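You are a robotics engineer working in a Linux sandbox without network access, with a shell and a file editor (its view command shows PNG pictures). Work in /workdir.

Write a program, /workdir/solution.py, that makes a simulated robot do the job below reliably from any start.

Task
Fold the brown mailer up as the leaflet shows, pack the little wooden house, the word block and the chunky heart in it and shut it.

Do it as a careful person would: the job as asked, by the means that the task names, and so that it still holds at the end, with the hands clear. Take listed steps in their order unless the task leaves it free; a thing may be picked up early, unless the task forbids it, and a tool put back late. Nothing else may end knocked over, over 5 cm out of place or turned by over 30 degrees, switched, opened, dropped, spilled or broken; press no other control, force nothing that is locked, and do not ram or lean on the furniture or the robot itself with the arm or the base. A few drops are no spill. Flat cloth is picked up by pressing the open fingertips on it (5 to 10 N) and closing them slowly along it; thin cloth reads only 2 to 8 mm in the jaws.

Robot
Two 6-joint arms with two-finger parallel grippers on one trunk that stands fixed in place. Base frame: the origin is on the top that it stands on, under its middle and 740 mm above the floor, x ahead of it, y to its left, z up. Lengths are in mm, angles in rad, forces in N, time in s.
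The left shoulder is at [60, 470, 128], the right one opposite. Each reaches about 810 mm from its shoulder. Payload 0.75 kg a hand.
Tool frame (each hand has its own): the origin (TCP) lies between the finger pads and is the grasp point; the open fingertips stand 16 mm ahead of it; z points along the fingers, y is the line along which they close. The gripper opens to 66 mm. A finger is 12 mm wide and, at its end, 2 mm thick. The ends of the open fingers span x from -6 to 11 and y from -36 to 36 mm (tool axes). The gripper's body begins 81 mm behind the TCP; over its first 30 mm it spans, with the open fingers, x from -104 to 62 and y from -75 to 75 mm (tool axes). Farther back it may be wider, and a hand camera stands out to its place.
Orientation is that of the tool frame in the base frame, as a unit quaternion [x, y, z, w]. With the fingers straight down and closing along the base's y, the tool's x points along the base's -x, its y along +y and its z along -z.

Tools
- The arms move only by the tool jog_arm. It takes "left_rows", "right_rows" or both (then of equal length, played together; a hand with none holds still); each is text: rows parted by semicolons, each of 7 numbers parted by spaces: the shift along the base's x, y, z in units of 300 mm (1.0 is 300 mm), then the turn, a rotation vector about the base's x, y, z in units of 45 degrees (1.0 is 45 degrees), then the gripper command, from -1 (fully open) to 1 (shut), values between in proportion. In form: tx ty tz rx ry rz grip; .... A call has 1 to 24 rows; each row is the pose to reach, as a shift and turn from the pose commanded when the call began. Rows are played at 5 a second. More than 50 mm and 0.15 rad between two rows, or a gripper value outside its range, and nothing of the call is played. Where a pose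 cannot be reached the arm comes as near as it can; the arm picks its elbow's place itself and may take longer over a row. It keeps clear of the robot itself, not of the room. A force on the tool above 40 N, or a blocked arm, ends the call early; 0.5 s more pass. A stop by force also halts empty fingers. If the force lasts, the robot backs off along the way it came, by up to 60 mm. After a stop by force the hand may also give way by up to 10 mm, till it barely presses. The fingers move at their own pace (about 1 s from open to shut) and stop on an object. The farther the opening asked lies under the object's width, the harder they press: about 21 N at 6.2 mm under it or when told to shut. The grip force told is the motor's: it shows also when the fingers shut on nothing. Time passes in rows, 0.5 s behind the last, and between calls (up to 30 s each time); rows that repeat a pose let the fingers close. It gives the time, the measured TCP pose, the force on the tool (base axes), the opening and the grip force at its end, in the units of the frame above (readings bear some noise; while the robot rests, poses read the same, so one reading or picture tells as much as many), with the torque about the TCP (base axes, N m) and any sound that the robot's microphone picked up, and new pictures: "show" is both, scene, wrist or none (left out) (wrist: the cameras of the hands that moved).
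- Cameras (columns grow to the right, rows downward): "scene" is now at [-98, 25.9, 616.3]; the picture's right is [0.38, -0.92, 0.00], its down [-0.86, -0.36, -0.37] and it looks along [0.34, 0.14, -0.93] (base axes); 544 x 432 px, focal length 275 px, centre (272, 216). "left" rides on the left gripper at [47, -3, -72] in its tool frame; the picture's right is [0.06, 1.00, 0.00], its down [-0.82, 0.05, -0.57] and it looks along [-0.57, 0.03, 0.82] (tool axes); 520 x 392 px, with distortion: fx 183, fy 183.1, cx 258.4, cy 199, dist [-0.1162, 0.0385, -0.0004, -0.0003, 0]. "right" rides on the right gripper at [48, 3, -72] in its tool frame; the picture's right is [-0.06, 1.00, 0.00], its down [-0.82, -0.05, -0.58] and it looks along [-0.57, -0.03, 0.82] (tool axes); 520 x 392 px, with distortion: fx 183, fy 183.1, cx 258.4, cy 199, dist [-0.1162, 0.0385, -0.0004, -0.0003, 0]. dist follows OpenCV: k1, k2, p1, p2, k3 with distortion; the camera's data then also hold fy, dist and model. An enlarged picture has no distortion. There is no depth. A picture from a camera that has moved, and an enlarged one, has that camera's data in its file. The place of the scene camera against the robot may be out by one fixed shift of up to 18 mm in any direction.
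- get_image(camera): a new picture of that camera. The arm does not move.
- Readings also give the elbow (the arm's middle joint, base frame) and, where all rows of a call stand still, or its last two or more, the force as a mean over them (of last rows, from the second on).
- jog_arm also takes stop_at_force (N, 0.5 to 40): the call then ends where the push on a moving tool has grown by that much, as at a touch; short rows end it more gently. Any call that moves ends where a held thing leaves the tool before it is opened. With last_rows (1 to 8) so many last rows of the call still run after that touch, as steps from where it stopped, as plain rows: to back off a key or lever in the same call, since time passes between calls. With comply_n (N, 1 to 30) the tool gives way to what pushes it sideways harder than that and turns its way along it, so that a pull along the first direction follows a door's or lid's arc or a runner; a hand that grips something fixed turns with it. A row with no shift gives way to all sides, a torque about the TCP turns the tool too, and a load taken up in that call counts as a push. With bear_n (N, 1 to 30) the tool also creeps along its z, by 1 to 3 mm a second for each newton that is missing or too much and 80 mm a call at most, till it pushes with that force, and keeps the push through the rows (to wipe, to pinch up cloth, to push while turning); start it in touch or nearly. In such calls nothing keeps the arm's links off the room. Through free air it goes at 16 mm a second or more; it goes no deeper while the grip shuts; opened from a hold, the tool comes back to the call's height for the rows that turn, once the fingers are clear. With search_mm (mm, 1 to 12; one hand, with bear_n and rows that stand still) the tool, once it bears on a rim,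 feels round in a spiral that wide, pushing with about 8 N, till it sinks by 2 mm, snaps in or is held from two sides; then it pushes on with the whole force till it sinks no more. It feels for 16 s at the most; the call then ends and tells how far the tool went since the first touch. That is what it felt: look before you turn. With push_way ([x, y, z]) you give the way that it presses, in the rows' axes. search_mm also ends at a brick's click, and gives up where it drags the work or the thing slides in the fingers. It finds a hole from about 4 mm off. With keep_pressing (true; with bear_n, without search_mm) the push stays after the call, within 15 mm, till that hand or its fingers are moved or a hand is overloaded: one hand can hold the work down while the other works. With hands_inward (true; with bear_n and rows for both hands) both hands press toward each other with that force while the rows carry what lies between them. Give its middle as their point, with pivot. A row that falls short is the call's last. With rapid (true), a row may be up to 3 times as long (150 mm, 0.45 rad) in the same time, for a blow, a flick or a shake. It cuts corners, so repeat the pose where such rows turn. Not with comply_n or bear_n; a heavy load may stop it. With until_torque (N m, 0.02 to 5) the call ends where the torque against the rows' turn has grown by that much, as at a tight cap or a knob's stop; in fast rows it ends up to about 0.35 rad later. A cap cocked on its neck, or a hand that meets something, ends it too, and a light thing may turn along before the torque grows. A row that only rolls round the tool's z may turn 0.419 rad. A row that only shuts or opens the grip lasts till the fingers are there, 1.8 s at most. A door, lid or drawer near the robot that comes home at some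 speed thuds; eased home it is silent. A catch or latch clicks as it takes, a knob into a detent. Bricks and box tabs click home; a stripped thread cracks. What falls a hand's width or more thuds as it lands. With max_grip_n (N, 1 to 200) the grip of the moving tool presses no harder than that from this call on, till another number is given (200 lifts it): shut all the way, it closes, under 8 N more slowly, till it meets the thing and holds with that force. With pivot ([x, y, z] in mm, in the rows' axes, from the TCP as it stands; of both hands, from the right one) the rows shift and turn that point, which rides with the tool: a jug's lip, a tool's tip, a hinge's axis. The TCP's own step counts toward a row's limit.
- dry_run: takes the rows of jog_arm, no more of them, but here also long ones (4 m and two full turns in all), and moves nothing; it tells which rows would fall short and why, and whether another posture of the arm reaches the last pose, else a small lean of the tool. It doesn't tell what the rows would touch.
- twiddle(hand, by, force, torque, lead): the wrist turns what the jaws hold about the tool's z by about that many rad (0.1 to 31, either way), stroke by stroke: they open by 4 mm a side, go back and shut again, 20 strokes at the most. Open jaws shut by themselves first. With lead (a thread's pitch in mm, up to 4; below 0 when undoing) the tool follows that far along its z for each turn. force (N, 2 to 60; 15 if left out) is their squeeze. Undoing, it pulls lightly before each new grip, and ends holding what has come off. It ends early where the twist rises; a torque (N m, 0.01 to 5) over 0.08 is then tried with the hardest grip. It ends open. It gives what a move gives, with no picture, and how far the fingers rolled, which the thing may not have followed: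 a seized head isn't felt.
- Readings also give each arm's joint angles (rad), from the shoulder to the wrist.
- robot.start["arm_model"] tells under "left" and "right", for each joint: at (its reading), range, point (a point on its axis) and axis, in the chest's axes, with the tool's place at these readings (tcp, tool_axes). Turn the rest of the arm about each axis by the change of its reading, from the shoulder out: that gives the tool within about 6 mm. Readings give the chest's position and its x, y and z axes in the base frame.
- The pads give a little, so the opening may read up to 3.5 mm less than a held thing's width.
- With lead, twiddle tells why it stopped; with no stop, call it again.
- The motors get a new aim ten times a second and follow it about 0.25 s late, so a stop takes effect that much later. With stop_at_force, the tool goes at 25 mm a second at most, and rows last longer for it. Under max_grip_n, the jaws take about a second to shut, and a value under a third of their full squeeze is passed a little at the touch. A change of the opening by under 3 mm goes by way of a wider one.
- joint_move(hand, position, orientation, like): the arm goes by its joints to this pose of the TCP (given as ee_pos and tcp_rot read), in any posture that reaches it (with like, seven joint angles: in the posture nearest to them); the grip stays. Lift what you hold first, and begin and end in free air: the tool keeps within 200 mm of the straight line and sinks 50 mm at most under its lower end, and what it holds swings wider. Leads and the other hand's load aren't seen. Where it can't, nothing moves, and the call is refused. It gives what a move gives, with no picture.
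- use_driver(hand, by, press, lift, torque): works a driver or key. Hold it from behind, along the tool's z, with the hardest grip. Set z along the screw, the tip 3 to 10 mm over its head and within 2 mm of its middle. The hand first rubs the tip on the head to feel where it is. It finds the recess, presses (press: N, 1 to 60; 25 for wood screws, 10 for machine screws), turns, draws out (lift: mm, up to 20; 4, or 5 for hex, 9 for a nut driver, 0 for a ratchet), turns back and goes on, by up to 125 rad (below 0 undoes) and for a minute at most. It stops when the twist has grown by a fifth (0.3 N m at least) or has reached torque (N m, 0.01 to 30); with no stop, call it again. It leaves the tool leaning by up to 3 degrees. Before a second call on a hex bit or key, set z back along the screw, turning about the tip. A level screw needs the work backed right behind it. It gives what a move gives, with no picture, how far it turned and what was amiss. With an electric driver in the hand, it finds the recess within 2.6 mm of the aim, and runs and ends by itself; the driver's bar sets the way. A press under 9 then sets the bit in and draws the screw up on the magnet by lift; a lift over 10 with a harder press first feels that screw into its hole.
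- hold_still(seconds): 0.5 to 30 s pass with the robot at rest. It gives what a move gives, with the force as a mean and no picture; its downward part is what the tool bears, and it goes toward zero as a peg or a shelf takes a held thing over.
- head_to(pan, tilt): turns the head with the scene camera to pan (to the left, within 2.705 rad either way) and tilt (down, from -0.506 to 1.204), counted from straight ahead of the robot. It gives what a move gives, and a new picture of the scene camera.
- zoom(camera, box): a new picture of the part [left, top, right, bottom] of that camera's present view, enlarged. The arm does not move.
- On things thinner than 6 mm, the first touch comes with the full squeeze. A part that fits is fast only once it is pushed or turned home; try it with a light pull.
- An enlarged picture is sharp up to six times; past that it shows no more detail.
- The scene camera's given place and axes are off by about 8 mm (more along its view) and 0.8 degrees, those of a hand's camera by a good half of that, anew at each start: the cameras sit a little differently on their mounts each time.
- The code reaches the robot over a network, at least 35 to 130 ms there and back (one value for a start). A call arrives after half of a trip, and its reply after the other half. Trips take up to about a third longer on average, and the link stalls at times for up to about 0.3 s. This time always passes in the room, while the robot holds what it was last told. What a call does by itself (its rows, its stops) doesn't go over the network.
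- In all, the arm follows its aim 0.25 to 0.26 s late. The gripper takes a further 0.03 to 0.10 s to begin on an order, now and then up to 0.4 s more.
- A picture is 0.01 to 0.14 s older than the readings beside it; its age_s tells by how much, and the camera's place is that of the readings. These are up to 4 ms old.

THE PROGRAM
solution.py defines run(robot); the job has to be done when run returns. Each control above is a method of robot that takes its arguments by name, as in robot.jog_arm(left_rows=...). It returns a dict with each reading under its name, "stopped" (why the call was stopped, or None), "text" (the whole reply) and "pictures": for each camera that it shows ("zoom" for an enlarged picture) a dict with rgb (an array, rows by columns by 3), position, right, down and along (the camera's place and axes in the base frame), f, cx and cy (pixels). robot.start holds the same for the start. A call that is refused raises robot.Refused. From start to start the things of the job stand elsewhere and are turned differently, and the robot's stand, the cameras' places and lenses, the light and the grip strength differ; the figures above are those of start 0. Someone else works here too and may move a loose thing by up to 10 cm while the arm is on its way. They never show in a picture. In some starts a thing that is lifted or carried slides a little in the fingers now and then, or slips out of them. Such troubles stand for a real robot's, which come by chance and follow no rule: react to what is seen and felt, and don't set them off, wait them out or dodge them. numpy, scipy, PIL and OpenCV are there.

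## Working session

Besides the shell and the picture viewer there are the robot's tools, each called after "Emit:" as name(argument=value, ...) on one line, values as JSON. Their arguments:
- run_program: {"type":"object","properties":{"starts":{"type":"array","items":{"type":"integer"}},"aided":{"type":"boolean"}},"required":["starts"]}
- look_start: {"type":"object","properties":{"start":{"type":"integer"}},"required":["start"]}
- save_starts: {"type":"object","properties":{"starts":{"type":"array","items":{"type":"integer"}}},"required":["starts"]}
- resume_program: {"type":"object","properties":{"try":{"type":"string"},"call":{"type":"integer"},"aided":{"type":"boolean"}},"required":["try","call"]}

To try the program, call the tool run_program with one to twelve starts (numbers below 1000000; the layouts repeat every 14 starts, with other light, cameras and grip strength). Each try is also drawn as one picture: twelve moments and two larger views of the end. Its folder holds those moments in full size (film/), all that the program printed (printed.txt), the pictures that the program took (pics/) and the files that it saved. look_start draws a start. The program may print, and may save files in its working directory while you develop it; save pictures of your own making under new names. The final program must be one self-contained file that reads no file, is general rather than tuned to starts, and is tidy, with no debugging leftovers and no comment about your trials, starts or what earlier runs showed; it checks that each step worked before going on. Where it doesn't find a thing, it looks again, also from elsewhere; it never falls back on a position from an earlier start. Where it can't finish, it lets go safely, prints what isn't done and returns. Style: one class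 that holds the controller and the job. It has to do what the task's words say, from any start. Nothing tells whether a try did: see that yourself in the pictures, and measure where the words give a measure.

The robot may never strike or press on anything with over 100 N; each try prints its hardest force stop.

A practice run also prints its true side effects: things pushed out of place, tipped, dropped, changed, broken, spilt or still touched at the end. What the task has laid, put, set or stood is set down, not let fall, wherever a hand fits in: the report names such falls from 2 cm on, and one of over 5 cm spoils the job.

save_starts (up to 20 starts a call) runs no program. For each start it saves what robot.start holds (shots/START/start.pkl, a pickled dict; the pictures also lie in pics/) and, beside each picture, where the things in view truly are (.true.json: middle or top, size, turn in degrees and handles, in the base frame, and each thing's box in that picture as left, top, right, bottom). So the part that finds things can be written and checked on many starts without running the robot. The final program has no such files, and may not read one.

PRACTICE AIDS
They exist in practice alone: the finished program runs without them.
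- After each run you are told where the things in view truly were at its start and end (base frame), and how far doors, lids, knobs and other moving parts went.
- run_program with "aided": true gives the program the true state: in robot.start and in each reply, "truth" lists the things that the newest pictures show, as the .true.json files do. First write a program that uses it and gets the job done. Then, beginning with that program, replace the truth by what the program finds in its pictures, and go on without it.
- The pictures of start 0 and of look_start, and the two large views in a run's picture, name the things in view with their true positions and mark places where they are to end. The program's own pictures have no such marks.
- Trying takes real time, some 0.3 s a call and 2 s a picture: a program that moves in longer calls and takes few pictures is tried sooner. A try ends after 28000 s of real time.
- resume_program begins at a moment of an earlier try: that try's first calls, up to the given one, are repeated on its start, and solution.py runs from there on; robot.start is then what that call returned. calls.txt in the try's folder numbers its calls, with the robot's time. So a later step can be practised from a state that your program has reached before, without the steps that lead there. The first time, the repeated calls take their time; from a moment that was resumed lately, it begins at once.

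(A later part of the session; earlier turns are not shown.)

View /workdir/v/a.png

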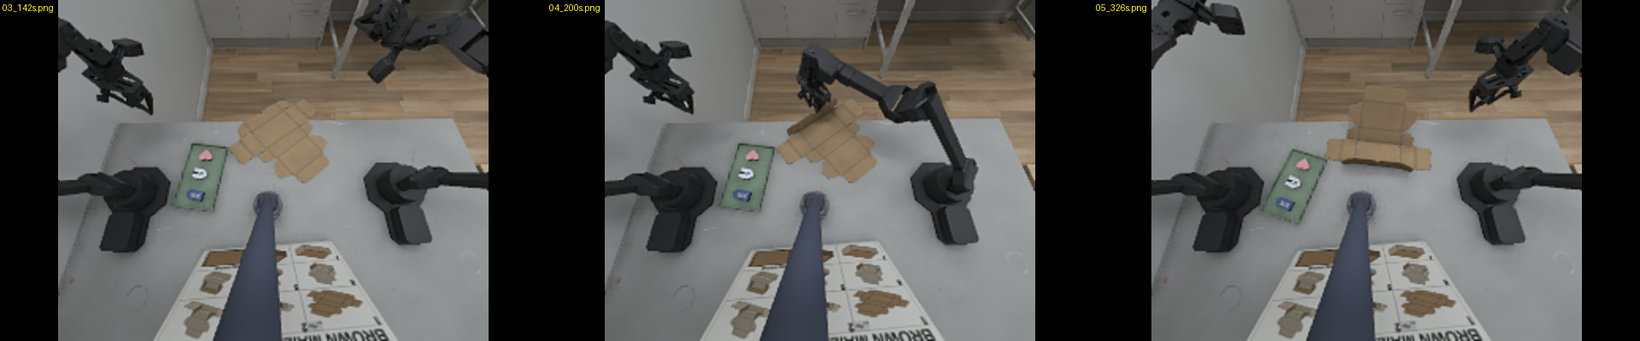

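```bash
cd /workdir; ls; wc -l src/*; cat src/p2b.py
```

```text
an.py
an2.py
base.py
cal0.py
e.py
e2.py
e_.py
ed.py
fin.sh
final_071.py
fit0.py
fit_013_start1.pkl
fit_013_start15.pkl
fr0.py
fr1.py
geo.py
k1.txt
k2.txt
kin.py
last.sh
lay.py
lg.sh
lk.py
mk.sh
mont.py
o0.txt
o1.txt
opt.py
opt2.py
ov.py
pics
pl.py
rect.py
rep.py
rs.py
runs
shots
solution.py
src
src_bak_053
src_bak_054
src_bak_058
src_bak_059
src_bak_061
src_bak_062
src_bak_069
src_bak_070
src_bak_071
start0
t.py
t2.py
t3.py
t4.py
t5.py
t6.py
t7.py
t8.py
t9.py
t_.py
tr.py
trk.py
v
why.py
wrap.py
   114 src/dev.py
   277 src/p0.py
   268 src/p1.py
   211 src/p2.py
   215 src/p2b.py
    86 src/p2c.py
   593 src/p3.py
   117 src/p4.py
   171 src/p5.py
   160 src/p6.py
     2 src/x.py
  2214 total

    # Following the mailer as it is folded

    @staticmethod
    def edge_maps(camera):
        """Per pixel: is it not a hand's, how much it looks like cut card, and the slopes of light and of hue."""
        rgb = np.log(camera['rgb'] + np.float32(8))
        light, warmth, box = rgb.mean(2), rgb[..., 0] - rgb[..., 2], np.ones((7, 7), np.uint8)
        hand = (light < np.percentile(light, 70) - 0.65) & (warmth < np.percentile(warmth, 90) - 0.35)
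        clear = 1 - cv2.dilate(cv2.morphologyEx(hand.astype(np.uint8), cv2.MORPH_OPEN, box), box)
        clear[[0, -1]] = clear[:, [0, -1]] = 0
        hollows = cv2.morphologyEx(light, cv2.MORPH_CLOSE, box) - light
        flutes = gaussian_filter(np.clip((hollows - 0.2) / 0.6, 0, 1), 1.2)
        slopes = [gaussian_filter(c, 1, order=order) for c in (light, 1.5 * warmth) for order in ((0, 1), (1, 0))]
        return np.dstack([clear, flutes, *slopes]).astype(np.float32)

    def edges_seen(self, camera, angles, place, without=()):
        """The edges in view: their panels, points on the blank, pixels, normals, weights, and which show flutes."""
        back = np.linalg.inv(list(self.frames(angles, place).values()))
        eye = back[:, :3, :3] @ camera['position'] + back[:, :3, 3]
        sight = unit(eye[EDGE_PANEL] - EDGE_POINT)
        cut = ~EDGE_JOINED & ((sight * EDGE_NORMAL).sum(1) > 0.3)
        flat = EDGE_POINT - np.outer(np.where(cut, 1, 1 - np.sign(sight[:, 2])), UP * CARD / 2)
        points, ahead = (self.folded(EDGE_PANEL, p, angles, place) for p in (flat, flat + np.cross(UP, EDGE_NORMAL)))
        bend = np.array([abs({**self.angles, **angles}[name]) for name in PANELS])
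        seen = ~EDGE_JOINED | (bend[EDGE_PANEL] > 30) & EDGE_CREASE
        for i, (name, panel) in enumerate(PANELS.items()):
            if name in without:
                seen &= EDGE_PANEL != i
                continue
            local = apply(back[i], points)
            share = (CARD / 2 - local[:, 2]) / (eye[i, 2] - local[:, 2])
            behind = np.flatnonzero((share > 0.004) & (share < 1) & (EDGE_PANEL != i))
            crossing = local[behind, :2] + share[behind, None] * (eye[i, :2] - local[behind, :2])
            seen[behind] &= outside(panel['figure'], crossing) > 1.2
        uv = project(camera, points[seen])
        tangent = project(camera, ahead[seen]) - uv
        weight = np.linalg.norm(tangent, axis=1) * np.where(EDGE_JOINED[seen], 0.4, 1)
        return EDGE_PANEL[seen], flat[seen], uv, unit(tangent[:, ::-1] * (1, -1) + 1e-9), weight, cut[seen]

    @staticmethod
    def edge_strength(maps, uv, normal, cut, steps):
        """How clear the edges are at steps across them (1: clear), and whether the picture shows these places."""
        lines = (uv[:, None] + normal[:, None] * steps[:, None] - 0.5).astype(np.float32)
        values = [cv2.remap(part, lines[..., 0], lines[..., 1], cv2.INTER_LINEAR)
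                  for part in (maps[..., :2], maps[..., 2:])]
        across = (values[1].reshape(*lines.shape[:2], 2, 2) * normal[:, None, None]).sum(-1)
        step = np.linalg.norm(across, axis=-1) / 0.06
        return np.where(cut[:, None], values[0][..., 1] / 0.22, step), values[0][..., 0].min(1) > 0.9

    def evidence(self, camera, maps, angles, without=()):
        """The length of the edges that the picture bears out, less a share for those that it does not."""
        _, _, uv, normal, weight, cut = self.edges_seen(camera, angles, self.place, without)
        strength, shown = self.edge_strength(maps, uv, normal, cut, vec(-1.3, 0, 1.3))
        cells = np.c_[np.round(uv / 3), np.round(np.abs(normal[:, 0]) * 1.5)] @ (4096, 4, 1)
        _, cell, crowd = np.unique(cells, return_inverse=True, return_counts=True)
        return (shown * weight * (np.minimum(strength.max(1), 1) / crowd[cell] ** 0.5 - 0.35)).sum()

    def fixed_angles(self):
        """The angles that the latched sides hold, and those of the wings where the lid hides them."""
        held = {name: 89.5 for side in self.latched
                for name in (*flap(side, 0, 0), ('ear', side, FRONT), ('ear', side, BACK))}
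        return held | {('wing', side): self.angles['wing', side] for side in SIDES if self.angles['lid'] > 30}

    def refine(self, camera, maps, spans):
        """Fits the mailer's place and angles to the edges nearby. Tells the share of them that was found."""
        names = [name for name in list(PANELS)[1:] if name not in self.fixed_angles()]
        for span in spans:
            panel, flat, uv, normal, weight, cut = self.edges_seen(camera, {}, self.place)
            steps = np.arange(-span - 0.5, span + 0.6, 0.5)
            strength, shown = self.edge_strength(maps, uv, normal, cut, steps)
            where, height = peak(strength, steps, span)
            found = shown & (height > 0.4) & (np.abs(where) < span)
            pixels, trust = uv + normal * where[:, None], np.sqrt(weight * np.clip(height, 0, 1)) * found

            def state(x):
                return ({name: self.angles[name] + a for name, a in zip(names, x[3:])},
                        self.place @ rigid((*x[:2], 0), UP * x[2] / 100))

            def errors(x):
                points = self.folded(panel, flat, *state(x))
                return np.r_[misses(camera, points, pixels, normal) * trust, x[:3] * 0.1, x[3:] * 0.6]

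            fit = least_squares(errors, np.zeros(3 + len(names)), loss='cauchy', f_scale=span / 4, max_nfev=6)
            angles, self.place = state(fit.x)
            self.angles.update(angles)
            self.lay_flat()
        return (weight * (found & (np.abs(where) < 1.2))).sum() / max((weight * shown).sum(), 200)

    def lay_flat(self):
        """No panel goes through the table."""
        for name, panel in list(PANELS.items())[1:]:
            while apply(self.frames()[name], level(panel['outline']))[:, 2].min() < -0.5 and self.angles[name] < 0:
                self.angles[name] = min(0, self.angles[name] + 1)

    def scan_crease(self, camera, maps, name, low, high):
        now = self.angles[name]
        choices = np.arange(low, high + 0.1, 1 if name in (BACK_WALL, 'lid') else 2.5)
        scores = [self.evidence(camera, maps, {name: a}) - abs(a - now) * 0.03 for a in choices]
        self.angles[name] = float(choices[np.argmax(scores)])

    def scan_flap(self, camera, maps, side):
        """Finds first the outer wall of a side flap and then how far the rest is rolled."""
        names, outers = list(flap(side, 0, 0)), np.arange(0, 91, 1.5)
        scores = np.array([self.evidence(camera, maps, flap(side, a, 0), names[1:]) for a in outers])
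        peaks = sorted(np.flatnonzero(scores == maximum_filter(scores, 5)), key=lambda i: -scores[i])[:2]
        shapes = [flap(side, a, roll) for a in {*outers[peaks], 90} for roll in range(0, 181, 4)]
        self.angles.update(max(shapes, key=lambda shape: self.evidence(camera, maps, shape)))

    def print_match(self, camera, maps, lid):
        """How well the picture shows the lid's print where it would be at this angle."""
        frame = self.frames({'lid': lid})['lid']
        points = apply(frame, LID_POINT)
        if frame[:3, 2] @ unit(points[0] - camera['position']) < 0.1:
            return 0
        uv = project(camera, points).astype(np.float32) - 0.5
        slopes = np.linalg.norm(cv2.remap(maps[..., 2:4], uv[:, :1], uv[:, 1:], cv2.INTER_LINEAR), axis=-1)
        return max(0, np.corrcoef(np.minimum(slopes.ravel(), 0.03), LID_PRINT)[0, 1])

    def scan_lid(self, camera, maps):
        """Finds the lid together with its tuck flap, which is either free or held by the front wall from inside.

        An open lid is then fitted with the back wall, which may lean while the flap keeps its place.
        """
        def shape(lid, tuck, lean=0):
            return {'lid': lid - 1.56 * lean, 'tuck': tuck + 0.56 * lean, BACK_WALL: self.angles[BACK_WALL] + lean}

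        def score(choice):
            return self.evidence(camera, maps, shape(*choice))

        choices = [*itertools.product(range(-14, 30, 2), np.arange(0, 100, 2.5)),
                   *itertools.product(range(30, 81, 2), (0, 16, 32, 44, 54, 62, 70)),
                   *((lid, min(102, 178 - lid)) for lid in range(60, 94))]
        match = {lid: 200 * self.print_match(camera, maps, lid) for lid in range(-14, 94)}
        best = max(choices, key=lambda choice: score(choice) + match[choice[0]])
        if best[0] < 30:
            best = max(((*best, wall - self.angles[BACK_WALL]) for wall in range(80, 95)), key=score)
        self.angles.update(shape(*best))

    def scan_place(self, camera, maps, reach, swing, without):
        """Searches the table nearby for the mailer in the shape that it is thought to have."""
        grain = max(2, reach / 25)
        size = 2 * int(grain * 0.7) + 1
        slopes = maps[..., 2:].reshape(*maps.shape[:2], 2, 2)
        ways = [vec(math.cos(a), math.sin(a)) for a in np.arange(8) * np.pi / 8]
        layers = [np.linalg.norm(slopes @ way, axis=-1) / 0.08 for way in ways] + [maps[..., 1] / 0.22]
        layers = np.array([(np.minimum(cv2.dilate(layer, np.ones((size, size))), 1) - 0.3) * (maps[..., 0] > 0.9)
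                           for layer in layers])
        panel, flat, _, _, weight, cut = (part[::2] for part in self.edges_seen(camera, {}, self.place, without))
        shifts = level(list(itertools.product(np.arange(-reach, reach + 1, grain), repeat=2)))
        best = []
        for yaw in np.arange(-swing, swing + 1e-6, grain / 170):
            place = self.place @ rigid(rotvec=UP * yaw)
            points = self.folded(panel, flat, place=place)
            tangent = np.diff(project(camera, points), axis=0, append=0)
            layer = np.where(cut, 8, np.round(np.arctan2(-tangent[:, 0], tangent[:, 1]) * 8 / np.pi).astype(int) % 8)
            uv = np.clip(project(camera, points + shifts[:, None]), 0, vec(*maps.shape[1::-1]) - 1).astype(int)
            scores = layers[layer, uv[..., 1], uv[..., 0]] @ weight
            best.append((scores.max(), shifted(place, shifts[scores.argmax()])))
        self.place = max(best, key=lambda choice: choice[0])[1]

    def track(self, camera, ranges, reach, swing, unsure):
        """Finds the mailer's place by the panels that are known, and then the angles of the creases."""
        maps = self.edge_maps(camera)
        self.scan_place(camera, maps, reach, swing, unsure)
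        for side in SIDES:
            if ('outer', side) in ranges:
                self.scan_flap(camera, maps, side)
        if 'tuck' in ranges:
            self.scan_lid(camera, maps)
            ranges = {**ranges, **{name: (self.angles[name] - 4, self.angles[name] + 4) for name in ('lid', 'tuck')}}
        for _ in range(2):
            for name in list(PANELS)[1:]:
                if name in ranges and name not in {**flap(1, 0, 0), **flap(-1, 0, 0)}:
                    self.scan_crease(camera, maps, name, *ranges[name])
            share = self.refine(camera, maps, (4, 2.5, 2))
        return share, self.evidence(camera, maps, {})

    def look(self, changed=None, before=None):
        """Follows the mailer in a new picture, and searches for it if it is not where it was.

        The creases that have changed may have any angle up to the one given, and so may the ears
        that are not yet covered. A step may also have left the mailer as it was before.
        """
        guesses = [(self.place, self.angles), before or (self.place, self.angles)]
        fixed = self.fixed_angles()
        free = {name: (-8, highest) for name, highest in (changed or {}).items() if name not in fixed}
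        unsure = set(free)
        if all(map(self.locked, SIDES)):
            free.update({FRONT_WALL: (80, 93), BACK_WALL: (80, 94)})
        for name, panel in PANELS.items():
            if panel['parent'] in unsure:
                unsure.add(name)
            if name[0] == 'ear' and self.angles[panel['parent']] > 30 and self.angles['outer', name[1]] < 35:
                free[name] = (-80, 115)
        camera = self.corrected(self.scene_shot(self.at(0, 25, 50), 195))
        best = (0, -np.inf, *guesses[0])
        for guess, play, reach, swing, without in (
                (0, 8, 12, 0.07, ()), (1, 25, 35, 0.3, ()), (0, 25, 60, 0.4, unsure),
                (0, 25, 140, 0.8, ()), (1, 25, 140, 0.8, ()), (1, 25, 140, 0.8, unsure)):
            self.place, self.angles = guesses[guess][0], {**guesses[guess][1], **fixed}
            ranges = {name: (max(-5, angle - play), angle + play) for name, angle in self.angles.items()
                      if angle > 10 and name not in fixed and (play > 10 or name in (BACK_WALL, 'lid'))}
            if reach > 100:
                camera = self.corrected(self.scene_shot(self.at(0, 25, 50), 310))
                self.scan_place(camera, self.edge_maps(camera), reach, swing, without)
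                camera, reach, swing = self.corrected(self.scene_shot(self.at(0, 25, 50), 195)), 12, 0.07
            found = self.track(camera, {**ranges, **free}, reach, swing, without)
            best = max(best, (*found, self.place, self.angles), key=lambda choice: choice[1])
            if best[0] > (0.8 if play < 10 else 0.7):
                break
        share, _, self.place, self.angles = best
        if share < 0.5:
            raise Failed('the mailer could not be made out')
        return share
```

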